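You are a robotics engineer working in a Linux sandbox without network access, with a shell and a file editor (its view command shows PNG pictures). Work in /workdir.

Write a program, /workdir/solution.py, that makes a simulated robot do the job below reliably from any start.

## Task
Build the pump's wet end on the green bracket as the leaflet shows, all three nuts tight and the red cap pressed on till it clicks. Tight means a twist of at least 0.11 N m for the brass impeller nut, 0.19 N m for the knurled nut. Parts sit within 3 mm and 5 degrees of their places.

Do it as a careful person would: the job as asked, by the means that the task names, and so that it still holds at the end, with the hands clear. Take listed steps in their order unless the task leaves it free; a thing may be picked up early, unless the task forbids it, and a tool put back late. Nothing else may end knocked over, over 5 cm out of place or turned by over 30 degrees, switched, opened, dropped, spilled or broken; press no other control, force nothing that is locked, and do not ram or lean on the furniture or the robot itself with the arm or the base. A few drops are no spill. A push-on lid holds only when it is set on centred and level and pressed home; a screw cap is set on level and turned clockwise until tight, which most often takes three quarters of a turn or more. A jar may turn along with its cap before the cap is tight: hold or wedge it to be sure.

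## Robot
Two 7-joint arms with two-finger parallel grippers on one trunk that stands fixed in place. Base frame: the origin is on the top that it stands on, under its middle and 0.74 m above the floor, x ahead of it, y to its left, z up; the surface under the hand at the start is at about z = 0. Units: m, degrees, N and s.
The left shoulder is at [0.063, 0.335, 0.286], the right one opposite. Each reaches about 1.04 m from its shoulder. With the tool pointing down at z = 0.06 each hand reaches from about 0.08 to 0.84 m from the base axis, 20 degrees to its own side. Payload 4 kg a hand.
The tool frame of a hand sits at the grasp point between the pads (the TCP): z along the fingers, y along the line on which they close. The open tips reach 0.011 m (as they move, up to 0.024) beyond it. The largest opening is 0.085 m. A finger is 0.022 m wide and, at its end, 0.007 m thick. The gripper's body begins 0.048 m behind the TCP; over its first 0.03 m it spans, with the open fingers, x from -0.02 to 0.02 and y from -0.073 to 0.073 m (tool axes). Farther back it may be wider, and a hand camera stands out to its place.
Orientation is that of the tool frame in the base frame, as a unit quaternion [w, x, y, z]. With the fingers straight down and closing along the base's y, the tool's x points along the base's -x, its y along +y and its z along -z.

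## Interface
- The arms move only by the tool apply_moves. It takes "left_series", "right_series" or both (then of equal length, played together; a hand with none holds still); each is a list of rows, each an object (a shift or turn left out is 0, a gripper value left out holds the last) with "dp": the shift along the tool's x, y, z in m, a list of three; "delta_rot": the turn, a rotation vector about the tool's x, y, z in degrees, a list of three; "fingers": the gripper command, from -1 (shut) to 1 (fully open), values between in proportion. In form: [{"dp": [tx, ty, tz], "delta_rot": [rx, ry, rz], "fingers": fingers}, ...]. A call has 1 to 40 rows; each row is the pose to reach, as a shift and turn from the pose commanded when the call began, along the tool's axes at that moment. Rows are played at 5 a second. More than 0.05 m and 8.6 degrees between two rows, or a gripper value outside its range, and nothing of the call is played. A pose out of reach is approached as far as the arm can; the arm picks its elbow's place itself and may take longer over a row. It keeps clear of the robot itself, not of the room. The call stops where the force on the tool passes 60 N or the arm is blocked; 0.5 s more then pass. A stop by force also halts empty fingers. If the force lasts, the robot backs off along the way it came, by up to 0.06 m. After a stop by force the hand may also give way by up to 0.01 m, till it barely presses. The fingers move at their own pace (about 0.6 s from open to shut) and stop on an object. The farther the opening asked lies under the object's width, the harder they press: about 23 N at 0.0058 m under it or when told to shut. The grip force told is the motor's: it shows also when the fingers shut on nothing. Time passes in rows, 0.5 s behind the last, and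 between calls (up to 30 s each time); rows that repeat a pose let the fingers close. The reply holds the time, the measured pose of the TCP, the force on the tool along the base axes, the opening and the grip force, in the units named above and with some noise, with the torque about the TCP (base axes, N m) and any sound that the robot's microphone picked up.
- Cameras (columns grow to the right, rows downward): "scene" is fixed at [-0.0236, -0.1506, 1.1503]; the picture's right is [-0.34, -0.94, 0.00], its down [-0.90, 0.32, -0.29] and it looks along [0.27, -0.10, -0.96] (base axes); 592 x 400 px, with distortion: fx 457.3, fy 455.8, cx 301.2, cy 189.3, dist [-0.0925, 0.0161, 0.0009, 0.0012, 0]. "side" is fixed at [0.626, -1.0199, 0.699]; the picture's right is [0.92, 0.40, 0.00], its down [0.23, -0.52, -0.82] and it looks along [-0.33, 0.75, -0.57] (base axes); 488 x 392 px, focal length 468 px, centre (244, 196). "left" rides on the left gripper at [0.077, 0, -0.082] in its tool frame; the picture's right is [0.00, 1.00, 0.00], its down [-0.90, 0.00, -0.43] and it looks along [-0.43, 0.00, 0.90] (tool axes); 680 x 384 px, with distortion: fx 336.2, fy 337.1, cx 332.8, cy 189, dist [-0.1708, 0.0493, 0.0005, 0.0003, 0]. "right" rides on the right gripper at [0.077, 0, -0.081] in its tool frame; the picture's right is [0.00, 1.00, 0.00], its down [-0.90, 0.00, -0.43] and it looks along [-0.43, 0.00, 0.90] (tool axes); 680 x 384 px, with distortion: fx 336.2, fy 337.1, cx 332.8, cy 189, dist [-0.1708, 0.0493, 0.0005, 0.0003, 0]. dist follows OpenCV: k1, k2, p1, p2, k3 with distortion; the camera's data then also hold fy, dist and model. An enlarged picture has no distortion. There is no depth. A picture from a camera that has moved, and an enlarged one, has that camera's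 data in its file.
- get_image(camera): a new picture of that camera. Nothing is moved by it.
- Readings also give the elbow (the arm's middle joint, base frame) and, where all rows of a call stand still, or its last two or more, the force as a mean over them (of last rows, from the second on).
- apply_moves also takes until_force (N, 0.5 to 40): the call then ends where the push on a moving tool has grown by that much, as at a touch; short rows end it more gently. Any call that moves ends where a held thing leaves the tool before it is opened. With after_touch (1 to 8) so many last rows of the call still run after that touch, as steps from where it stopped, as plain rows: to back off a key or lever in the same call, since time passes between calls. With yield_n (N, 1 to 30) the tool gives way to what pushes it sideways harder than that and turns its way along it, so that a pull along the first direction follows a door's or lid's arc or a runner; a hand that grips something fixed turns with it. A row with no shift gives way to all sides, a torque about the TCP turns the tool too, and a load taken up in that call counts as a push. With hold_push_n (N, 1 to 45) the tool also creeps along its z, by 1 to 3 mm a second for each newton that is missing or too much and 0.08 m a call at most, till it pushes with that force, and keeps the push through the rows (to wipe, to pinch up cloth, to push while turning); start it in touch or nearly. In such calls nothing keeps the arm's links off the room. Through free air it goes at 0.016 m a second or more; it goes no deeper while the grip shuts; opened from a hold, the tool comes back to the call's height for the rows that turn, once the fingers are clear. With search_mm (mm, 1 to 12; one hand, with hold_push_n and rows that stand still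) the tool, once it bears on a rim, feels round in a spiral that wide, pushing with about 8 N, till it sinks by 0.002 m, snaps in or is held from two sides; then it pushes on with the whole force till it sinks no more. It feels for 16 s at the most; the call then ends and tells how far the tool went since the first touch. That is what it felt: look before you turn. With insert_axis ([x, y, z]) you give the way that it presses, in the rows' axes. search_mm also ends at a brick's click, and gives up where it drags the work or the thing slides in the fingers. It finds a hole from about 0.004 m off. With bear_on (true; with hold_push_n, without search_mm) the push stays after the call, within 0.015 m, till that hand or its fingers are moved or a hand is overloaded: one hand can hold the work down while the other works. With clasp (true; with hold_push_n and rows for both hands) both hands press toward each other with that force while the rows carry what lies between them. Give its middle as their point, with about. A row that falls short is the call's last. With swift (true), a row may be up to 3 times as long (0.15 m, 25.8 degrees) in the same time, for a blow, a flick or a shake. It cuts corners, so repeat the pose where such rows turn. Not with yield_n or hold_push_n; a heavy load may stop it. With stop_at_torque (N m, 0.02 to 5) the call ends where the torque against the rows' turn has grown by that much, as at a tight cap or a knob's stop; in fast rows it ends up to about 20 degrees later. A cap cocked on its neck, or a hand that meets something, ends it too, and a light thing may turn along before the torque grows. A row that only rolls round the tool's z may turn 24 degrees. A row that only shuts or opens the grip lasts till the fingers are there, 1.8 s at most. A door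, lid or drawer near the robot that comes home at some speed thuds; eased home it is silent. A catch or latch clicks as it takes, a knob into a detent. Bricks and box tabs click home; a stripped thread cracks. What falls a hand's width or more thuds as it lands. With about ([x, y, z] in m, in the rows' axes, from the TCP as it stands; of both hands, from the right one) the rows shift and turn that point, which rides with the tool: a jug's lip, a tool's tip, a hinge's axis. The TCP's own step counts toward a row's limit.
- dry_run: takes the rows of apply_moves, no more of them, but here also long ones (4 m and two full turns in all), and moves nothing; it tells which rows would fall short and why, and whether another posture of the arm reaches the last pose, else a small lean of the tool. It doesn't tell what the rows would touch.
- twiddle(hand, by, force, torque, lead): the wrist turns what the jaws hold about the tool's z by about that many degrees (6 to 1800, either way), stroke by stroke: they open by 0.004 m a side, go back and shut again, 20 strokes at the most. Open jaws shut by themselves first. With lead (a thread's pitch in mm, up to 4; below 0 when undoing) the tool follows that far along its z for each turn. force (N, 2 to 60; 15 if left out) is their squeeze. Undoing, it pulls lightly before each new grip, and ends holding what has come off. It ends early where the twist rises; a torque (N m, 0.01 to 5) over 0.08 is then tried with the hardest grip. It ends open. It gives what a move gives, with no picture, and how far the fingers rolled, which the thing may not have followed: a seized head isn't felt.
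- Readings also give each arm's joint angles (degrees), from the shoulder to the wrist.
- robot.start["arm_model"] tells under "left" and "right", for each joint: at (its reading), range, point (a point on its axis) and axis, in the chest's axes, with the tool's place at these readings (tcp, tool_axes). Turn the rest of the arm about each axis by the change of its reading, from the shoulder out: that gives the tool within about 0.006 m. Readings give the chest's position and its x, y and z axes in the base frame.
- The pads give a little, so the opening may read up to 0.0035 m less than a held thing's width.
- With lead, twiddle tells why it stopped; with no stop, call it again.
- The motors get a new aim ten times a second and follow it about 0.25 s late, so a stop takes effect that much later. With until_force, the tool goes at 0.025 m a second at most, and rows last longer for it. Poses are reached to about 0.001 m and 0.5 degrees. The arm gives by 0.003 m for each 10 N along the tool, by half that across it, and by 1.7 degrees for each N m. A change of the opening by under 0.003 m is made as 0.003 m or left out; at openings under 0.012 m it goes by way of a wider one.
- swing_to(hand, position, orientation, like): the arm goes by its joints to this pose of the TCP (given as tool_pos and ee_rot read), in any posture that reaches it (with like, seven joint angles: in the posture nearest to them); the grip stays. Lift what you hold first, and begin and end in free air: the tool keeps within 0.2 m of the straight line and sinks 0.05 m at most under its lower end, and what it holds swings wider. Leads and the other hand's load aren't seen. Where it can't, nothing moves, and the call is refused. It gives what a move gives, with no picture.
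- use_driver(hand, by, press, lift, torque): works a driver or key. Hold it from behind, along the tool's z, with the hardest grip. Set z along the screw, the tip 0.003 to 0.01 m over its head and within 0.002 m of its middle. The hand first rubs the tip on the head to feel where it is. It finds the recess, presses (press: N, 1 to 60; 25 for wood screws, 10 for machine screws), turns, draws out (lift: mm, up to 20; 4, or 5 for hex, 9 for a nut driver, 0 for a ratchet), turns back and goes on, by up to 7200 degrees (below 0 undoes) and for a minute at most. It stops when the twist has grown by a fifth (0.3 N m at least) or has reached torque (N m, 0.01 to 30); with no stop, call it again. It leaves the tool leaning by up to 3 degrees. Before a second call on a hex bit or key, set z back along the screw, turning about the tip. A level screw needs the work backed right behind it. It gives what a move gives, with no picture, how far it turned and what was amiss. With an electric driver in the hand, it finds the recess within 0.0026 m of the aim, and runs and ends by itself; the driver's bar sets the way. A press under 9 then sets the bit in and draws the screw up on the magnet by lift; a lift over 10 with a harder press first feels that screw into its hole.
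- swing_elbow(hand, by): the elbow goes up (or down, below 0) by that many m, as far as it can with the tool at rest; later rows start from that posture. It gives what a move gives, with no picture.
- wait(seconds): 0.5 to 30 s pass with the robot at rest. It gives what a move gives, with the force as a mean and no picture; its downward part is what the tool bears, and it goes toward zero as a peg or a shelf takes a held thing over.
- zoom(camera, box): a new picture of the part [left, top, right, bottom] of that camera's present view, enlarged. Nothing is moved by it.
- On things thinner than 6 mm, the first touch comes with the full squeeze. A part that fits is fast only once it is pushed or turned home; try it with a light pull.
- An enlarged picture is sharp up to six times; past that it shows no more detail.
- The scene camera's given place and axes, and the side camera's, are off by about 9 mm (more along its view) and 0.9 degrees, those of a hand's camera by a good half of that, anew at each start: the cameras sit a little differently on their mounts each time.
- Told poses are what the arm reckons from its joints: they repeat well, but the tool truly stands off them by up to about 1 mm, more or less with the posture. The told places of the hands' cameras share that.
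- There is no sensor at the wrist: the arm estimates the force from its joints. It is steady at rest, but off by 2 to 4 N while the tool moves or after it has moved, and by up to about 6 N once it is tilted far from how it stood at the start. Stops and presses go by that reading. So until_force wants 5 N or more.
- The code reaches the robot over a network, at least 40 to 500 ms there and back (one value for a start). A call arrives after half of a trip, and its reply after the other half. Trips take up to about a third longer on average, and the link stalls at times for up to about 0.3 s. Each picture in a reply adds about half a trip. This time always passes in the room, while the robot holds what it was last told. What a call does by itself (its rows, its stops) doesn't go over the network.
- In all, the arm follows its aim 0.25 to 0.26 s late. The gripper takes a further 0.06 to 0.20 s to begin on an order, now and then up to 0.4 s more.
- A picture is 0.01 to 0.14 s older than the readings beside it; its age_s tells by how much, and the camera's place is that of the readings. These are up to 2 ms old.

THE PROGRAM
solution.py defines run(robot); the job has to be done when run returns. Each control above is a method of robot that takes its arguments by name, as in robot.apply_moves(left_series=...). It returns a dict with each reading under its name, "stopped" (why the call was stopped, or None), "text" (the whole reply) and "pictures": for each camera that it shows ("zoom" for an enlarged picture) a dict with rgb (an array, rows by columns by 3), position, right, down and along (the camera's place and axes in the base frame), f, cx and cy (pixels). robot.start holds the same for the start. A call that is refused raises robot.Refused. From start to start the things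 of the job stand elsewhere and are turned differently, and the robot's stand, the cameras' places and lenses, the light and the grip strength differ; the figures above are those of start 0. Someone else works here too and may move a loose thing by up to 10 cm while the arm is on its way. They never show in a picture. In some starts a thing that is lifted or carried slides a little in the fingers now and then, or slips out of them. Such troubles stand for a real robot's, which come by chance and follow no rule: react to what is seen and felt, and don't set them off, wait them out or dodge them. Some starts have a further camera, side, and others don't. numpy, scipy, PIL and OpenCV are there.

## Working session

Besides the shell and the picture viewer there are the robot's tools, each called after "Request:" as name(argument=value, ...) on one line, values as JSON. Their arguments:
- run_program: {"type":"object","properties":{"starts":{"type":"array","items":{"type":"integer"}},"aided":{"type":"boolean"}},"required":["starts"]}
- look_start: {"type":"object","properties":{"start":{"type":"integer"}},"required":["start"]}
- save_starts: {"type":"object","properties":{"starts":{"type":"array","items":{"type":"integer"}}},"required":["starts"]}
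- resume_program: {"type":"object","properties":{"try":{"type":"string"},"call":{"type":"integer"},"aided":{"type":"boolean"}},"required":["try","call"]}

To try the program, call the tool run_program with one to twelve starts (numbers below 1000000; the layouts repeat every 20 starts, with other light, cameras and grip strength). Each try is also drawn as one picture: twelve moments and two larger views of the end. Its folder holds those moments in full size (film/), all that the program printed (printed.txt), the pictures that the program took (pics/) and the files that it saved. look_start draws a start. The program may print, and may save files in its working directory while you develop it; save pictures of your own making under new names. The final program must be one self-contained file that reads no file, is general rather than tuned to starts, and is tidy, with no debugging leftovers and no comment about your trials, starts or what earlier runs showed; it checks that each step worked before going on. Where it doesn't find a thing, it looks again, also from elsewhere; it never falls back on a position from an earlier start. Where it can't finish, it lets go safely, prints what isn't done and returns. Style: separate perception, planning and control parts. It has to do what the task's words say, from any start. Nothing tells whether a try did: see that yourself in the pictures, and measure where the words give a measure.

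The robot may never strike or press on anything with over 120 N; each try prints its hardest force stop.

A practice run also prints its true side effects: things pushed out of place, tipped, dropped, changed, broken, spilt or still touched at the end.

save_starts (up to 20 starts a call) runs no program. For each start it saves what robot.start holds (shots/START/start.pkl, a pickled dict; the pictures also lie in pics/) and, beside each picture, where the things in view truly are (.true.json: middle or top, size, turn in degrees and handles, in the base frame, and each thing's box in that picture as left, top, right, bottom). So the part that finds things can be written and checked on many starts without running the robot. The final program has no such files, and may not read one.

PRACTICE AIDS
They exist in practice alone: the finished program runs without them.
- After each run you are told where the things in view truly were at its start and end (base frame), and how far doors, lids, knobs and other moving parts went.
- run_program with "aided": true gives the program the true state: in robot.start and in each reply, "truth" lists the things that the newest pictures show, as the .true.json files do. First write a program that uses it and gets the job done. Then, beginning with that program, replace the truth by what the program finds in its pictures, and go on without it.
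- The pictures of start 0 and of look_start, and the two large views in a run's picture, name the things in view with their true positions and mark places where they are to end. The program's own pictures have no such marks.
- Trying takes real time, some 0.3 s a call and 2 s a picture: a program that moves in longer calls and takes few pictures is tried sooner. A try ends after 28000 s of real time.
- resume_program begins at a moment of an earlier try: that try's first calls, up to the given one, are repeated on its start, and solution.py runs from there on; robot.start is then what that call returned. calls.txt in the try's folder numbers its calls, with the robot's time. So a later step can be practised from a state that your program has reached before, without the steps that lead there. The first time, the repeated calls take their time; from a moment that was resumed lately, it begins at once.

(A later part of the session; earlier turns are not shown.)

```bash
cd /workdir; cat src/e_*.py src/f_*.py
```

```text
# ======================================================================================
# Planning: reach, clearance, routes, grasps and lookouts
# ======================================================================================

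HOVER = 0.055          # how far over its grasp a hand stops to look
HOME_HEIGHT = 0.42
PARKING_HEIGHT = 0.5


class Arm:
    """An arm's reach, reckoned with its elbow straight up."""

    def __init__(self, start, side):
        model = start["arm_model"][side]
        chest = Pose(start["chest position"], nearest_rotation(np.transpose(start["chest axes"])))
        joints = chest.out(model["point"])
        self.shoulder = np.r_[joints[0, :2], joints[1, 2]]
        self.upper, self.fore = length(joints[3] - joints[1]), length(joints[5] - joints[3])
        self.wrist_to_tcp = length(chest.out(model["tcp"]) - joints[5])
        self.sense, self.limits = np.sign(model["axis"][0][2]), np.array(model["range"])
        self.wall_gap = lambda point: np.inf

    def posture(self, tool):
        """The seven joint angles for a pose of the tool, or None if it is too far away."""
        down = tool.R[:, 2]
        span = tool.p - down * self.wrist_to_tcp - self.shoulder
        a, b, d = self.upper, self.fore, length(span)
        if not abs(a - b) < d < a + b:
            return None
        azimuth = heading(span)
        elbow = 180 - np.degrees(np.arccos((a * a + b * b - d * d) / (2 * a * b)))
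        shoulder = np.degrees(np.arccos(span[2] / d) - np.arccos((a * a + d * d - b * b) / (2 * a * d)))
        hinge = direction(azimuth + 90)
        forearm = turn(hinge * (shoulder + elbow)) @ UP
        twist = np.degrees(np.arctan2(down @ hinge, down @ np.cross(hinge, forearm)))
        wrist_hinge = turn(forearm * twist) @ hinge
        roll = np.degrees(np.arctan2(wrist_hinge @ tool.R[:, 0], -wrist_hinge @ tool.R[:, 1]))
        bend = np.degrees(np.arccos(np.clip(forearm @ down, -1, 1)))
        return np.array([self.sense * azimuth, shoulder, 0, elbow, -self.sense * twist, bend, self.sense * roll])

    def slack(self, tool, elbow_room=0.15):
        """By about how many degrees the joints stay inside a comfortable range and the elbow off the wall."""
        angles = self.posture(tool)
        if angles is None:
            return -90.0
        low, high = self.limits[:, 0] + [5, 5, 0, 20, 85, 125, 15], self.limits[:, 1] - [5, 5, 0, 3, 85, 5, 15]
        elbow = self.shoulder + direction(self.sense * angles[0]) * self.upper * np.sin(np.radians(angles[1]))
        off_wall = np.degrees((self.wall_gap(elbow) - elbow_room) / self.upper)
        return float(min(np.minimum(angles - low, high - angles).min(), off_wall))

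    def polar(self, tool):
        """A pose as radius and azimuth from the shoulder, height, yaw from that azimuth (0 to 360), and lean."""
        span = tool.p - self.shoulder
        lean = np.degrees(np.arcsin(-tool.R[:, 2] @ direction(tool.yaw)))
        return np.array([length(span[:2]), heading(span), tool.p[2], (tool.yaw - heading(span)) % 360, lean])

    def from_polar(self, radius, azimuth, height, yaw, lean):
        return Pose.tool(self.shoulder * [1, 1, 0] + direction(azimuth) * radius + UP * height, azimuth + yaw, lean)


@lru_cache(maxsize=None)
def hand_points(opening_mm):
    """Points that fill the fingers, the gripper's body, the camera and the wrist, in the tool frame."""
    boxes = finger_boxes(opening_mm * MM)
    return np.vstack([box_points(*box, 6 * MM) for box in boxes[:2]] + [box_points(*box, 14 * MM) for box in boxes[2:]]
                     + [box_points(*box, 25 * MM) for box in HAND_BOXES])


class Room:
    """What stands on the bench."""

    def __init__(self, arms):
        self.bracket, self.leaflet = None, None
        self.loose = []
        self.built = []
        self.robot = [(0, 0, 0.05, 0.11), (-0.01, 0, 0.025, 1.2)] + [(*arm.shoulder[:2], 0.075, 0.36) for arm in arms]
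        for arm in arms:
            arm.wall_gap = self.wall_gap

    def wall_gap(self, points):
        return LEAFLET_SIZE[1] / 2 - self.leaflet.into(points)[..., 1] if self.leaflet else np.inf

    def pillars(self, without=None):
        """The obstacles that count as upright cylinders, as rows of x, y, radius and top."""
        rows = list(self.robot)
        for thing in [Thing(BRACKET, self.bracket)] + self.built + self.loose:
            if thing is not without:
                rows += [(*thing.pose.out([x, y, 0])[:2], r, thing.pose.p[2] + top) for x, y, r, top in thing.kind.pillars]
        return np.array(rows)

    def gaps(self, points, pillars):
        """For each point, the distance to the furniture and to these pillars."""
        x, y, radius, top = np.transpose(pillars)
        beside = np.hypot(points[:, :1] - x, points[:, 1:2] - y) - radius
        to_pillars = np.maximum(beside, points[:, 2:] - top).min(1, initial=0.15)
        to_plate = (np.abs(self.bracket.into(points)) - PLATE_SIZE * [0.5, 0.5, 1]).max(1)
        x, y, z = self.leaflet.into(points).T
        width, depth, height = LEAFLET_SIZE
        over_face = (z * depth - (y + depth / 2) * height) / np.hypot(depth, height)
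        to_leaflet = np.max([np.abs(x) - width / 2, -y - depth / 2, over_face], axis=0) - 5 * MM
        to_cartons = np.max([CARTON_CORNER[0] - np.abs(x), CARTON_CORNER[1] - y, z - CARTON_CORNER[2]], axis=0)
        return np.min([to_pillars, to_plate, to_leaflet, to_cartons, self.wall_gap(points)], axis=0)

    def clearance(self, points, without=None):
        """The least distance from these points to anything on the bench."""
        pillars = self.pillars(without)
        near = np.linalg.norm(pillars[:, :2] - points.mean(0)[:2], axis=1) - pillars[:, 2] < 0.35
        return float(self.gaps(points, pillars[near]).min())

    def free_cells(self):
        """Places all over the bench where a part can stand."""
        cells = self.leaflet.out(box_points((-0.64, -0.7, 0), (0.64, 0.06, 0), 0.04)[::2])
        return cells[self.gaps(cells + UP * 0.005, self.robot) > 0.005]

    def in_sight(self, eye, cells):
        """Which cells neither the furniture nor the robot's own stand hides from an eye."""
        rays = cells[:, None] + (eye - cells)[:, None] * np.linspace(0.04, 0.7, 10)[:, None]
        return (self.gaps(rays.reshape(-1, 3), self.robot).reshape(len(cells), -1) > 0).all(1)


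def straight(start, goal, step=0.04, angle=7.0):
    """Poses along the straight way from start to goal, no farther apart than a step and an angle."""
    rotation = rotvec_of(start.R.T @ goal.R)
    count = int(max(length(goal.p - start.p) / step, length(rotation) / angle)) + 1
    return [Pose(start.p + (goal.p - start.p) * i / count, start.R @ turn(rotation * i / count)) for i in range(1, count + 1)]


def sweep(arm, corners):
    """Poses through corners given in the arm's polar terms."""
    poses = []
    for a, b in zip(corners, corners[1:]):
        dr, azimuth, dz, yaw, lean = b - a
        way = length([dr, np.radians(azimuth) * max(a[0], b[0]), dz])
        count = int(max(way / 0.04, np.hypot(azimuth + yaw, lean) / 7, abs(azimuth) / 7, abs(yaw) / 9)) + 1
        poses += [arm.from_polar(*(a + (b - a) * i / count)) for i in range(1, count + 1)]
    return poses


def plan_route(arm, room, start, goal, body):
    """The lowest way from start to goal on which the body (points in the tool frame) keeps clear, or None."""
    gap = lambda pose: room.clearance(pose.out(body))
    least_gap = min(0.025, gap(start) - 2 * MM, gap(goal) - 2 * MM)
    least_slack = min(0, arm.slack(start), arm.slack(goal)) - 1
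    first, last = arm.polar(start), arm.polar(goal)
    ways = [[first, last]]
    for height in (0.12, 0.17, 0.22, 0.28, 0.36, 0.46):
        for inner, outer in ((0.3, 0.62), (0.42, 0.5), (0.27, 0.3), (0.55, 0.6)):
            over = [np.r_[np.clip(end[0], inner, outer), end[1], max(height, end[2]), end[3:]] for end in (first, last)]
            middle = (over[0] + over[1]) / 2
            ways.append([first, *over, last])
            ways.append([first, over[0], np.r_[middle[:3], over[0][3:]], np.r_[middle[:3], over[1][3:]], over[1], last])
    for corners in ways:
        poses = sweep(arm, corners)[:-1] + [goal]
        if all(arm.slack(pose) >= least_slack for pose in poses) and all(gap(pose) >= least_gap for pose in poses):
            return poses
    return None


def eye_pose(mount, point, yaw, lean, distance):
    """The tool's pose from which its camera sees a point at that distance, a little over the picture's middle."""
    camera = Pose.tool([0, 0, 0], yaw, lean) @ mount
    return Pose.tool(point - camera.out([0, -0.1 * distance, distance]), yaw, lean)


def plan_eye(arm, room, mount, point, yaw, lean, distance):
    """A clear pose in reach that sees the point about as asked (yaw counts from the arm's azimuth), or None."""
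    azimuth = heading(point - arm.shoulder)
    changes = sorted(product((0, -20, 20, -45, 45, -90, 90), (0, -10, 10, -20, 20, -35, 35), (0, -0.04, 0.05)),
                     key=lambda change: abs(change[0]) / 2 + abs(change[1]) + abs(change[2]) * 300)
    for by_yaw, by_lean, by_distance in changes:
        pose = eye_pose(mount, point, azimuth + yaw + by_yaw, lean + by_lean, distance + by_distance)
        if arm.slack(pose) > 3 and room.clearance(pose.out(hand_points(85))) > 0.03:
            return pose
    return None


def plan_home(arm, room, yaw=180.0):
    """A pose high over the free bench, where the arm has room to change its posture."""
    toward = heading(room.bracket.p - arm.shoulder)
    poses = [arm.from_polar(radius, toward + by, HOME_HEIGHT, np.clip(yaw, 30, 330), 0)
             for radius, by in product((0.38, 0.42), (0, -10, 10, -20, 20))]
    return max(poses, key=lambda pose: min(room.clearance(pose.out(hand_points(85))), 0.1) + min(arm.slack(pose), 0))


def plan_parking(arm, room, start, other_arm):
    """The place to wait, far from the work and the other arm, to which the arm can swing straight from start."""
    best, best_gap = start, 0.0
    for azimuth in range(-120, 121, 10):
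        corners = [arm.polar(start), np.array([0.3, azimuth, PARKING_HEIGHT, 180, 0])]
        way = sweep(arm, corners)
        gap = length((way[-1].p - room.bracket.p)[:2]) + length((way[-1].p - other_arm.shoulder)[:2])
        if gap > best_gap and all(arm.slack(pose, 0.08) > 0 and room.clearance(pose.out(hand_points(85))) > 0.06 for pose in way):
            best, best_gap = way[-1], gap
    return best


def plan_lookout(hands, room, cells, worth, height):
    """The hand and the pose from which the most worth of the bench's cells is in sight; the first hand is preferred."""
    choices = []
    for hand, radius, azimuth, yaw, lean in product(hands, (0.32, 0.42, 0.52, 0.6), range(-105, 106, 15), (145, 180, 215), (0, 18)):
        pose = hand.arm.from_polar(radius, azimuth, height, yaw, lean)
        if hand.arm.slack(pose) > 3:
            camera = pose @ hand.mount
            pixels = hand.lens.pixels(camera.into(cells))
            seen = hand.lens.holds(pixels, 25) & (pixels[:, 1] < 0.66 * hand.lens.size[1])
            seen &= np.linalg.norm(cells[:, :2] - camera.p[:2], axis=1) < 0.85 * camera.p[2]
            choices.append((worth * seen * (1 if hand is hands[0] else 0.6), hand, pose))
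    best, best_worth = (None, None), 0.0
    for gain, hand, pose in sorted(choices, key=lambda choice: -choice[0].sum()):
        if gain.sum() > best_worth and room.clearance(pose.out(hand_points(85))) > 0.05:
            total = gain[gain > 0][room.in_sight((pose @ hand.mount).p, cells[gain > 0])].sum()
            if total > best_worth:
                best, best_worth = (hand, pose), total
    return best


@dataclass(frozen=True, eq=False)
class Grasp:
    thing: Thing
    side: str
    yaw: float
    lean: float
    cost: float = 0.0

    @property
    def opening(self):
        return self.thing.kind.grip_width + 12 * MM

    @property
    def pose(self):
        """The part's axis runs through the pads, and their lowest corner ends at its grip level."""
        kind, low_side = self.thing.kind, -np.sign(self.lean)
        tool = Pose.tool([0, 0, 0], self.yaw, self.lean)
        on_axis = tool.out([-low_side * 4 * MM, 0, tip_reach(kind.grip_width)])
        corner = tool.out([-low_side * FINGER_WIDTH / 2, 0, tip_reach(kind.grip_width)])
        return Pose([*(self.thing.pose.p - on_axis)[:2], self.thing.pose.p[2] + kind.grip_level - corner[2]], tool.R)

    @property
    def hover(self):
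        return self.pose.shifted(UP * HOVER)


def plan_grasps(arms, room, thing, at_hand):
    """The ways to take a standing part, best first: upright, with room to spare and with the arm that is at hand."""
    kind, grasps = thing.kind, []
    yaws = np.arange(0, 360, 60) + thing.pose.yaw if kind is BRASS_NUT else np.arange(0, 360, 15)
    for (side, arm), lean, yaw in product(arms.items(), (0, 12, -12, 20, -20, 30, -30), yaws):
        grasp = Grasp(thing, side, yaw, lean)
        slack = min(arm.slack(grasp.pose), arm.slack(grasp.hover))
        if slack < 0:
            continue
        body = hand_points(round(grasp.opening / MM))
        gap = min(room.clearance(grasp.pose.shifted(UP * rise).out(body), thing) for rise in (0, HOVER))
        if gap > 0:
            cost = (60 * bool(lean) + abs(lean) + 12 * (side != at_hand) + 2 * max(0, 8 - slack)
                    + 500 * MM / (gap + 4 * MM) + 0.06 * abs(arm.polar(grasp.pose)[3] - 180))
            grasps.append(Grasp(thing, side, yaw, lean, cost))
    return sorted(grasps, key=lambda grasp: grasp.cost)


def plan_set_down(arm, room, held, tool):
    """The tool's pose that sets the held part down in a free place, from which it can be taken upright; or None."""
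    best, best_cost = None, np.inf
    body = np.vstack([hand_points(round(held.kind.grip_width / MM) + 12), held.pose.out(held.kind.hull)])
    upright = Pose.upright([0, 0, 0], (tool @ held.pose).yaw)
    for place in room.bracket.out(box_points((-0.36, -0.2, 0), (0.36, 0.12, 0), 0.03)[::2] * [1, 1, 0]):
        reach = length((place - arm.shoulder)[:2])
        free = room.clearance(ring_points(held.kind.radius, 0.003, 8) + place) if 0.3 < reach < 0.62 else 0
        for swivel in range(0, 360, 45) if free > 0.02 else ():
            pose = Pose(place * [1, 1, 0], turn(UP * swivel) @ upright.R) @ held.pose.inverse()
            cost = 1 / min(free, 0.06) + 10 * length(place - tool.p) + 0.01 * abs(wrap(swivel))
            if cost < best_cost and min(arm.slack(pose), arm.slack(pose.shifted(UP * HOVER))) > 5:
                if room.clearance(pose.out(body)) > 0.012:
                    best, best_cost = pose, cost
    return best


def tool_over(held, seat, yaw):
    """The tool's pose, at about that yaw, that holds a part upright on a seat and turned to fit it."""
    tool = Pose.tool([0, 0, 0], yaw)
    part = tool @ held.pose
    swivel = wrap(seat.yaw - part.yaw, held.kind.period) if held.kind in (IMPELLER, COVER) else 0.0
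    if part.tilt > 1.5 and held.kind not in (BRASS_NUT, KNURLED_NUT):
        return Pose.upright(seat.p, part.yaw + swivel) @ held.pose.inverse()
    tool = Pose.tool([0, 0, 0], yaw + swivel)
    return tool.shifted(seat.p - (tool @ held.pose).p)


def plan_fitting_yaw(arm, held, seat):
    """The tool's yaw for fitting a part: the fingers close across the line of the studs, the wrist near its middle."""
    def cost(yaw):
        pose = tool_over(held, seat.at_height(0.15), yaw)
        across = 0 if held.kind in (COVER, CAP) else abs(wrap(pose.yaw - seat.yaw + 30 * (held.kind is IMPELLER), 180))
        return max(across, 10) + 0.25 * abs(arm.polar(pose)[3] - 180) + 20 * max(0, 8 - arm.slack(pose))
    return min(range(0, 360, 10), key=cost)
# ======================================================================================
# Control: the hands
# ======================================================================================

class Trouble(Exception):
    """A step did not work out."""


class Link:
    """The line to the robot, with its latest readings."""

    def __init__(self, robot):
        self.robot, self.readings = robot, robot.start

    def call(self, name, **arguments):
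        try:
            reply = getattr(self.robot, name)(**arguments)
        except self.robot.Refused as refusal:
            raise Trouble(f"the robot refused {name}: {refusal}") from refusal
        if "left_tool_pos" in reply:
            self.readings = reply
        return reply


class Hand:
    """One arm with its gripper and its camera."""

    def __init__(self, link, side):
        self.link, self.side, self.arm = link, side, Arm(link.readings, side)
        picture = link.readings["pictures"][side]
        self.lens = Lens(picture)
        self.told_mount = self.pose.inverse() @ told_camera(picture)
        self.mount_error = Pose()
        self.bracket = None        # where this hand finds the bracket
        self.aim = self.pose       # the pose last commanded
        self.opening = WIDEST      # the opening last commanded
        self.held = None           # a Thing, its pose in the tool frame

    def reading(self, name):
        return self.link.readings[f"{self.side}_{name}"]

    @property
    def pose(self):
        w, x, y, z = self.reading("ee_rot")
        return Pose(self.reading("tool_pos"), Rotation.from_quat([x, y, z, w]).as_matrix())

    @property
    def width(self):
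        return self.reading("grip_width")

    @property
    def is_twisted(self):
        """Whether the elbow has wandered far round from its place on top."""
        return abs(self.reading("joint angles")[2]) > 55

    @property
    def mount(self):
        return self.told_mount @ self.mount_error

    @property
    def body(self):
        """Points of the hand and of what it holds, in the tool frame."""
        if self.held:
            return np.vstack([hand_points(round(self.held.kind.grip_width / MM)), self.held.pose.out(self.held.kind.hull)])
        return hand_points(round(max(self.opening, self.width) / MM))

    @property
    def load(self):
        """The pose of what it holds."""
        return self.pose @ self.held.pose

    def rows(self, poses):
        steps = [self.aim.inverse() @ pose for pose in poses]
        fingers = float(np.clip(2 * self.opening / WIDEST - 1, -1, 1))
        return {f"{self.side}_series": [{"dp": step.p.tolist(), "delta_rot": rotvec_of(step.R).tolist(), "fingers": fingers}
                                        for step in steps]}

    def follow(self, poses, rest=0, **options):
        """Moves through the poses and rests for so many rows. Returns why it was stopped, or None."""
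        poses, stopped = list(poses) + [poses[-1]] * rest, None
        while poses and not stopped:
            count = 1
            while count < min(40, len(poses)) and length(rotvec_of(self.aim.R.T @ poses[count].R)) < 165:
                count += 1
            stopped = self.link.call("apply_moves", **self.rows(poses[:count]), **options)["stopped"]
            self.aim, poses = poses[count - 1], poses[count:]
            if any("out of reach" in name for name in self.link.readings):
                stopped = stopped or "the arm fell short"
        if stopped or "hold_push_n" in options:
            self.aim = self.pose
        if self.held and self.width < self.held.kind.grip_width / 2:
            name, self.held = self.held.kind.name, None
            raise Trouble(f"the {name} left the fingers")
        return stopped

    def move(self, goal, rest=0):
        """A straight move through free air."""
        stopped = self.follow(straight(self.aim, goal), rest)
        if stopped:
            raise Trouble(stopped)

    def feel(self, goal, force, step=0.01):
        """A slow straight move that ends at a touch. Returns whether there was one."""
        return self.follow(straight(self.aim, goal, step), rest=1, until_force=force) is not None

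    def settle(self, goal, within=0.4 * MM):
        """Goes to a pose and takes out what the arm lags or overshoots."""
        self.move(goal, rest=2)
        for _ in range(3):
            if length((self.pose.p - goal.p)[:2]) > within or length(rotvec_of(goal.R.T @ self.pose.R)) > 0.6:
                self.aim = self.pose
                self.move(goal, rest=2)

    def set_opening(self, opening):
        self.opening = opening
        self.follow([self.aim], rest=1)

    def let_go(self):
        kind, self.held = self.held.kind, None
        self.set_opening(min(WIDEST, kind.grip_width + 12 * MM))

    def swing(self, goal):
        """Goes by the joints to a pose high over everything, and into the posture with the elbow up."""
        x, y, z, w = Rotation.from_matrix(goal.R).as_quat()
        stopped = self.link.call("swing_to", hand=self.side, position=goal.p.tolist(), orientation=[w, x, y, z],
                                 like=self.arm.posture(goal).tolist())["stopped"]
        self.aim = self.pose
        if stopped:
            raise Trouble(stopped)

    def can_follow(self, poses):
        """Whether the robot finds these poses in reach and clear of itself."""
        poses = poses[::-1][::len(poses) // 40 + 1][::-1]
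        return "fall short" not in self.link.call("dry_run", **self.rows(poses))["text"]

    def twiddle(self, by, pitch, torque):
        """Turns the nut between the fingers, and ends with them open. Returns whether the twist rose to the torque."""
        stopped = self.link.call("twiddle", hand=self.side, by=float(by), force=15, torque=torque, lead=pitch)["stopped"]
        self.aim, self.opening, self.held = self.pose, self.width, None
        return "twist" in (stopped or "")

    def view_of(self, picture):
        """A picture of this hand's camera, with the fingers marked as hiding what lies behind them."""
        camera = told_camera(picture) @ self.mount_error
        view = View(picture, camera, camera @ self.mount.inverse())
        for low, high in finger_boxes(self.width):
            view.cover(view.tool.out(box_points(np.minimum(low, high) - MM, np.maximum(low, high) + MM)))
        return view

    def look(self, points=None):
        """A view of everything ahead, or an enlarged one of these points."""
        if points is None:
            return self.view_of(self.link.call("get_image", camera=self.side)["pictures"][self.side])
        pixels = self.lens.pixels((self.pose @ self.mount).into(points))
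        return self.zoom(zoom_box(pixels, self.lens.size))

    def look_at(self, thing, margin=5 * MM):
        low, high = np.array([[-1, -1, 0], [1, 1, 0]]) * thing.kind.radius + [[0, 0, 0], [0, 0, thing.kind.height]]
        return self.look(thing.pose.out(box_points(low - margin, high + margin)))

    def zoom(self, box):
        return self.view_of(self.link.call("zoom", camera=self.side, box=box)["pictures"]["zoom"])
```

```bash
cd /workdir; cat src/g_*.py src/h_*.py
```

```text
# ======================================================================================
# Control: getting about, and looking round the bench
# ======================================================================================

class Crew:
    """The two hands. One of them works while the other waits out of the way."""

    def __init__(self, robot):
        self.link = Link(robot)
        self.hands = {side: Hand(self.link, side) for side in SIDES}
        self.arms = {side: hand.arm for side, hand in self.hands.items()}
        self.room = Room(self.arms.values())
        self.active = None

    def go(self, hand, goal, rest=0):
        route = plan_route(hand.arm, self.room, hand.aim, goal, hand.body)
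        stopped = hand.follow(route, rest) if route else "there is no clear way"
        if stopped:
            raise Trouble(stopped)

    def go_home(self, hand):
        """Takes a hand high over the bench, and there brings its elbow up again if it has wandered."""
        home = plan_home(hand.arm, self.room, hand.arm.polar(hand.aim)[3])
        self.go(hand, home)
        if hand.is_twisted:
            hand.swing(home)

    def park(self, hand):
        self.go_home(hand)
        other = next(arm for arm in self.arms.values() if arm is not hand.arm)
        hand.swing(plan_parking(hand.arm, self.room, hand.aim, other))
        self.active = None

    def engage(self, hand):
        """Makes this the working hand, with its elbow well up."""
        if self.active is not hand:
            if self.active:
                self.park(self.active)
            self.active = hand
            hand.swing(plan_home(hand.arm, self.room))
        elif hand.is_twisted and not hand.held:
            self.go_home(hand)

    def travel(self, hand, goal, rest=0):
        self.engage(hand)
        self.go(hand, goal, rest)

    def turn_eye(self, hand, point, yaw, lean, distance):
        pose = plan_eye(hand.arm, self.room, hand.mount, point, yaw, lean, distance)
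        if pose is None:
            raise Trouble("there is no place to look from")
        self.travel(hand, pose, rest=4)


class Scout:
    """Finds out where things are, and enters them in the room."""

    def __init__(self, crew):
        self.crew, self.room, self.hands = crew, crew.room, list(crew.hands.values())
        self.fixed_cameras = {name: Lens(picture) for name, picture in crew.link.readings["pictures"].items() if name not in SIDES}

    def fixed_view(self, camera, box=None):
        if box:
            picture = self.crew.link.call("zoom", camera=camera, box=box)["pictures"]["zoom"]
        else:
            picture = self.crew.link.call("get_image", camera=camera)["pictures"][camera]
        return View(picture, told_camera(picture))

    def wide_views(self):
        return [self.fixed_view(camera) for camera in self.fixed_cameras] + [hand.look() for hand in self.hands]

    def map_bench(self):
        """Finds the bracket and the leaflet, and takes the arms out of the way."""
        self.room.bracket, views = self.seek_bracket()
        self.place_leaflet(views, self.room.bracket.nudged([0, 300, 0, 0, 0, 0]))
        for hand in sorted(self.hands, key=lambda hand: length(hand.pose.p - self.room.bracket.p)):
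            self.crew.park(hand)

    def seek_bracket(self):
        """Returns the bracket's pose and the views that were taken. Till it is found, the hands only draw back and turn."""
        for turn_by in (0, 0, 45, -45, 90, -90, None):
            views = self.wide_views()
            bracket = find_bracket(views[-2:]) or find_bracket(
                [self.fixed_view(camera, box) for camera, lens in self.fixed_cameras.items() for box in tile_boxes(lens.size)])
            if bracket:
                return bracket, views
            for hand in self.hands if turn_by is not None else ():
                now = hand.arm.polar(hand.aim)
                drawn_back = np.r_[min(now[0], 0.3), now[1], HOME_HEIGHT, now[3:]]
                turned = np.r_[drawn_back[:3], 180 + turn_by, 0] if now[0] < 0.31 else drawn_back
                hand.follow(sweep(hand.arm, [now, drawn_back, turned]), rest=3)
        raise Trouble("the bracket is nowhere to be seen")

    def place_leaflet(self, views, near):
        leaflet, _ = fit_leaflet(views, near, 0.15, np.arange(-9, 10, 3))
        self.room.leaflet, _ = fit_leaflet(views, leaflet, 0.02, np.arange(-3, 4))

    def bracket_shape(self, bracket):
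        return BRACKET.shape.among([(thing.kind.shape, bracket.inverse() @ thing.pose) for thing in self.room.built])

    def calibrate(self, hand):
        """Looks at the bracket from several sides, to learn how the hand's camera sits and where the bracket is."""
        if hand.bracket:
            return
        near, sightings, span = self.room.bracket, [], 0.04
        hand.opening = WIDEST
        for yaw, lean in ((180, 15), (115, -10), (245, -10), (180, -25), (140, 10), (220, 10), (90, 0), (270, 0)):
            try:
                self.crew.turn_eye(hand, near.out([0, 0, 0.06]), yaw, lean, 0.29)
            except Trouble:
                continue
            view = hand.look(near.out(box_points((-0.07 - span, -0.05 - span, 0), (0.07 + span, 0.05 + span, SHAFT_TOP))))
            seen = fit_bracket_closely(view, self.bracket_shape(near), near, span)
            if seen.score > 0.4:
                sightings.append((view.camera, view.camera.inverse() @ seen.pose))
                near, span = Pose.upright(seen.pose.p * [1, 1, 0], seen.pose.yaw), 0.02
            answers = [solve_mount(chosen, near) for chosen in combinations(sightings, 4)]
            mount_error, bracket, miss = min(answers, key=lambda answer: answer[2], default=(None, None, np.inf))
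            if miss < 0.5 * MM:
                first = not any(other.bracket for other in self.hands)
                hand.mount_error, hand.bracket, self.room.bracket = mount_error, bracket, bracket
                if first:
                    self.check_leaflet(hand)
                return
        raise Trouble(f"the {hand.side} camera's views of the bracket do not agree")

    def check_leaflet(self, hand):
        """Looks at the leaflet with a camera that is known to be true."""
        leaflet = self.room.leaflet
        yaw = (leaflet.yaw + 90 - heading(leaflet.p - hand.arm.shoulder)) % 360
        self.crew.turn_eye(hand, leaflet.out([0, -0.07, 0.04]), np.clip(yaw, 110, 250), 0, 0.45)
        self.place_leaflet([hand.look()], leaflet)

    def mask(self, view):
        """Marks what hides the bench in a view."""
        width, depth, height = LEAFLET_SIZE * [0.51, 0.53, 1.02]
        corners = [(x, *rest) for x in (-width, width) for rest in ((-depth, 0), (depth, 0), (depth, height))]
        view.cover(self.room.leaflet.out(np.vstack([np.linspace(a, b, 12) for a, b in product(corners, corners)])))
        view.cover(self.room.bracket.out(box_points(-PLATE_SIZE * [0.5, 0.5, 0], PLATE_SIZE * [0.5, 0.5, 1])))
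        for thing in self.room.built:
            view.cover(thing.pose.out(thing.kind.hull))
        return view

    def missing(self, kind):
        """How many parts of a kind are neither built in nor known to stand on the bench."""
        known = self.room.built + self.room.loose + [hand.held for hand in self.hands if hand.held]
        return sum(step.kind is kind for step in STEPS) - sum(thing.kind is kind for thing in known)

    def identify(self, hand, guesses):
        """Takes an enlarged look at a place; returns the part that stands there, or None."""
        largest = max(guesses, key=lambda guess: guess.kind.radius)
        return recognise(self.mask(hand.look_at(largest, 8 * MM)), guesses)

    def scan(self, hand, views):
        """Enters the parts that these views of the hand's camera show."""
        guesses = [guess for view in views for top in [TopView(self.mask(view))]
                   for kind in PARTS for guess in top.candidates(kind, 0.28 if kind.faint else 0.45)]
        guesses.sort(key=lambda guess: -guess.score)
        while guesses:
            place = guesses[0].pose.p
            here = [guess for guess in guesses if length(guess.pose.p - place) < 12 * MM]
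            guesses = [guess for guess in guesses if guess not in here]
            on_free_bench = self.room.gaps(place[None] + UP * 0.005, self.room.robot)[0] > -0.02
            if on_free_bench and all(length(thing.pose.p - place) > min(thing.kind.radius, 0.022) + 0.008 for thing in self.room.loose):
                thing = self.identify(hand, here)
                if thing:
                    self.enter(thing)

    def enter(self, thing):
        """Adds a part to the room. If that makes one too many, the nearest of the others has been moved there."""
        if self.missing(thing.kind) <= 0:
            others = [other for other in self.room.loose if other.kind is thing.kind]
            if not others:
                return
            self.room.loose.remove(min(others, key=lambda other: length(other.pose.p - thing.pose.p)))
        self.room.loose.append(thing)

    def survey(self, kinds, around, height, looks):
        """Looks over the bench, outward from a place, until no part of these kinds is missing."""
        cells = self.room.free_cells()
        worth = np.exp(-np.linalg.norm(cells - around * [1, 1, 0], axis=1) / 0.15)
        for _ in range(looks):
            if not any(self.missing(kind) > 0 for kind in kinds):
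                return
            hands = sorted(self.hands, key=lambda hand: hand is not self.crew.active)
            hand, pose = plan_lookout(hands, self.room, cells, worth, height)
            if hand is None:
                return
            self.calibrate(hand)
            hand.opening = WIDEST
            self.crew.travel(hand, pose, rest=4)
            views = [hand.zoom(box) for box in tile_boxes(hand.lens.size)]
            self.scan(hand, views)
            eye, spread = views[0].camera.p, ring_points(0.025, 0.01, 6)
            shown = np.any([view.shows(view.pixels(cells[:, None] + spread)).all(1) for view in views], axis=0)
            worth[shown & self.room.in_sight(eye, cells) & (np.linalg.norm((cells - eye)[:, :2], axis=1) < eye[2])] *= 0.02
            worth[np.linalg.norm((cells - eye)[:, :2], axis=1) < eye[2]] *= 0.7
# ======================================================================================
# Control: the job
# ======================================================================================

ATTEMPTS = 8


class Job:
    """Fetches the parts one by one and fits them."""

    def __init__(self, robot):
        self.crew = Crew(robot)
        self.scout, self.room = Scout(self.crew), self.crew.room

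    def prepare(self):
        self.scout.map_bench()
        self.scout.survey(PARTS, self.room.bracket.p, HOME_HEIGHT, 8)

    def do(self, step):
        for _ in range(ATTEMPTS):
            try:
                hand = self.fetch(step.kind)
                self.fit(hand, step)
                self.room.built.append(self.inspect(hand, step))
                return
            except Trouble as trouble:
                print(f"Trying the {step.kind.name} again: {trouble}.")
                self.recover()
        raise Trouble(f"the {step.kind.name} could not be fitted")

    def recover(self):
        hand = self.crew.active
        hand.move(hand.aim.at_height(max(hand.aim.p[2] + 0.02, 0.2)))
        if hand.held:
            self.set_down(hand)

    # ---- fetching ----

    def fetch(self, kind):
        """Returns a hand that holds a part of this kind upright."""
        if not any(thing.kind is kind for thing in self.room.loose):
            self.search(kind)
        grasp = self.pick_up([thing for thing in self.room.loose if thing.kind is kind])
        hand = self.crew.hands[grasp.side]
        if grasp.lean:
            self.pick_up([self.set_down(hand)], upright=True)
        return self.crew.active

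    def search(self, kind):
        """Looks for a part round the working hand, and failing that, takes stock of the whole bench anew."""
        self.scout.survey([kind], self.crew.active.pose.p, 0.3, 3)
        if not any(thing.kind is kind for thing in self.room.loose):
            self.crew.go_home(self.crew.active)
            self.room.loose.clear()
            self.scout.survey(PARTS, self.room.bracket.p, 0.34, 14)

    def choose_grasp(self, things, upright):
        """Brings a hand over one of the things, for the best grasp that the robot can make."""
        at_hand = self.crew.active.side if self.crew.active else None
        grasps = [grasp for thing in things for grasp in plan_grasps(self.crew.arms, self.room, thing, at_hand)]
        for grasp in sorted(grasps, key=lambda grasp: grasp.cost)[:40]:
            hand = self.crew.hands[grasp.side]
            self.scout.calibrate(hand)
            self.crew.engage(hand)
            hand.opening = grasp.opening
            route = plan_route(hand.arm, self.room, hand.aim, grasp.hover, hand_points(85))
            if not (upright and grasp.lean) and route and hand.can_follow(route + [grasp.pose]):
                stopped = hand.follow(route, rest=4)
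                if stopped:
                    raise Trouble(stopped)
                return hand, grasp
        raise Trouble("none is to be seen within reach")

    def spot(self, hand, grasp, span):
        """Looks at the part that is about to be taken. Returns the grasp, set right by what is seen."""
        thing = grasp.thing
        seen = recognise(hand.look_at(thing, span + 2 * MM), [thing], span)
        self.room.loose.remove(thing)
        if seen:
            self.scout.enter(seen)
        if not seen or seen.kind is not thing.kind:
            raise Trouble("it is no longer where it was")
        yaw = grasp.yaw + (wrap(seen.pose.yaw - grasp.yaw, 60) if seen.kind is BRASS_NUT else 0)
        return Grasp(seen, grasp.side, yaw, grasp.lean)

    def pick_up(self, things, upright=False):
        hand, grasp = self.choose_grasp(things, upright)
        kind = grasp.thing.kind
        grasp = self.spot(hand, grasp, 8 * MM)
        self.scout.scan(hand, [hand.look()])
        if self.room.clearance(grasp.pose.out(hand.body), grasp.thing) < -MM:
            raise Trouble("something stands in the way")
        hand.settle(grasp.pose.shifted(UP * (kind.height - kind.grip_level + 0.006)), within=0.7 * MM)
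        grasp = self.spot(hand, grasp, 3 * MM)
        if hand.feel(grasp.pose, 8):
            raise Trouble("the fingers met something")
        hand.move(hand.aim, rest=1)
        thing = self.spot(hand, grasp, 2 * MM).thing
        hand.set_opening(0)
        self.room.loose.remove(thing)
        if abs(hand.width - kind.grip_width) > 4 * MM:
            hand.set_opening(grasp.opening)
            raise Trouble("the fingers missed it")
        hand.held = Thing(kind, hand.pose.inverse() @ thing.pose)
        hand.held.pose.p[1] = 0
        hand.move(grasp.hover)
        return grasp

    def check_load(self, hand):
        """Looks how the part lies in the fingers."""
        seen = fit_held(hand.look_at(Thing(hand.held.kind, hand.load)), hand.held)
        if seen.score < 0.3:
            raise Trouble("it does not lie in the fingers as it should")
        hand.held = seen

    def set_down(self, hand):
        """Stands the held part in a free place."""
        goal = plan_set_down(hand.arm, self.room, hand.held, hand.pose)
        if goal is None:
            raise Trouble("there is no free place to set it down")
        self.crew.travel(hand, goal.shifted(UP * 0.02))
        hand.feel(goal.shifted(-UP * 3 * MM), 6, step=0.005)
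        thing = Thing(hand.held.kind, Pose.upright(hand.load.p * [1, 1, 0], hand.load.yaw))
        hand.let_go()
        self.room.loose.append(thing)
        hand.move(hand.aim.shifted(UP * HOVER))
        return thing

    # ---- fitting ----

    def line_up(self, hand, step):
        """Holds the part just over its shaft or stud. Returns its seat, as measured from there, and the tool's yaw."""
        seat = hand.bracket @ step.seat
        top = max(SHAFT_TOP, *(thing.pose.p[2] + thing.kind.height for thing in self.room.built), 0)
        yaw = plan_fitting_yaw(hand.arm, hand.held, seat)
        self.crew.travel(hand, tool_over(hand.held, seat.at_height(top + 0.012), yaw), rest=4)
        if step.kind is KNURLED_NUT:
            top = STUD_TOP
            hand.move(tool_over(hand.held, seat.at_height(top + 0.012), yaw), rest=3)
        self.check_load(hand)
        view = hand.look(hand.bracket.out(box_points((-0.07, -0.05, 0), (0.07, 0.05, SHAFT_TOP))))
        view.cover(hand.load.out(step.kind.hull))
        seat = refit_bracket(view, self.scout.bracket_shape(hand.bracket), hand.bracket) @ step.seat
        hand.settle(tool_over(hand.held, seat.at_height(top + 0.004), yaw))
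        return seat, yaw

    def fit(self, hand, step):
        seat, yaw = self.line_up(hand, step)
        if step.pitch:
            self.screw_on(hand, step, seat, yaw)
        elif step.kind is CAP:
            self.press_on(hand, seat, yaw)
        else:
            self.slide_on(hand, seat, yaw)
        hand.move(hand.aim.at_height(max(0.175, hand.aim.p[2] + 0.03)), rest=4)

    def slide_on(self, hand, seat, yaw):
        """Lowers the part as far as the shaft lets the hand go, and lets it go there."""
        goal = tool_over(hand.held, seat.shifted(-UP * 1.5 * MM), yaw)
        goal = goal.at_height(max(goal.p[2], SHAFT_TOP - PALM_BEHIND_TCP + 1.5 * MM))
        for _ in range(4):
            if not hand.feel(goal, 10) or hand.pose.p[2] < goal.p[2] + 3.5 * MM:
                hand.let_go()
                return
            hand.follow([hand.aim], rest=2, hold_push_n=9, search_mm=2)
            goal = hand.pose.at_height(goal.p[2])
        raise Trouble("it does not go down")

    def screw_on(self, hand, step, seat, yaw):
        hand.feel(tool_over(hand.held, seat, yaw), 6, step=0.004)
        gap = hand.load.p[2] - seat.p[2]
        for _ in range(8):
            tight = hand.twiddle(np.clip(360 * gap / (step.pitch * MM) + 270, 360, 1440), step.pitch, 1.25 * step.torque)
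            hand.move(hand.aim, rest=2)
            nut = fit_seated(hand.look_at(Thing(step.kind, seat), 0.012), step.kind, seat, self.room.built)
            gap = nut.pose.p[2] - seat.p[2]
            hand.settle(Grasp(Thing(step.kind, seat.at_height(nut.pose.p[2])), hand.side, hand.pose.yaw, 0).pose, 0.7 * MM)
            if tight:
                hand.twiddle(90, step.pitch, 1.7 * step.torque)
                return
        raise Trouble("it does not get tight")

    def press_on(self, hand, seat, yaw):
        hand.feel(tool_over(hand.held, seat.shifted(-UP * 0.005), yaw), 10, step=0.004)
        hand.let_go()
        hand.move(Pose.tool(seat.p + UP * (CAP.height + 0.02 + tip_reach(0)), hand.pose.yaw))
        hand.set_opening(0.012)
        hand.feel(hand.aim.shifted(-UP * 0.04), 38, step=0.002)
        hand.move(hand.aim.shifted(UP * 0.015))
        hand.set_opening(WIDEST)

    def inspect(self, hand, step):
        seat = hand.bracket @ step.seat
        seen = fit_seated(hand.look_at(Thing(step.kind, seat), 0.012), step.kind, seat, self.room.built)
        return Thing(step.kind, seat)

    def stand_clear(self):
        hand = self.crew.active
        if hand:
            self.recover()
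            self.crew.go_home(hand)


def run(robot):
    job, left = Job(robot), list(STEPS)
    try:
        job.prepare()
        while left:
            job.do(left[0])
            left.pop(0)
    except Trouble as trouble:
        print(f"Stopping: {trouble}.")
    job.stand_clear()
    print("Not done: " + ", ".join(step.kind.name for step in left) + "." if left else "The wet end is built.")
```

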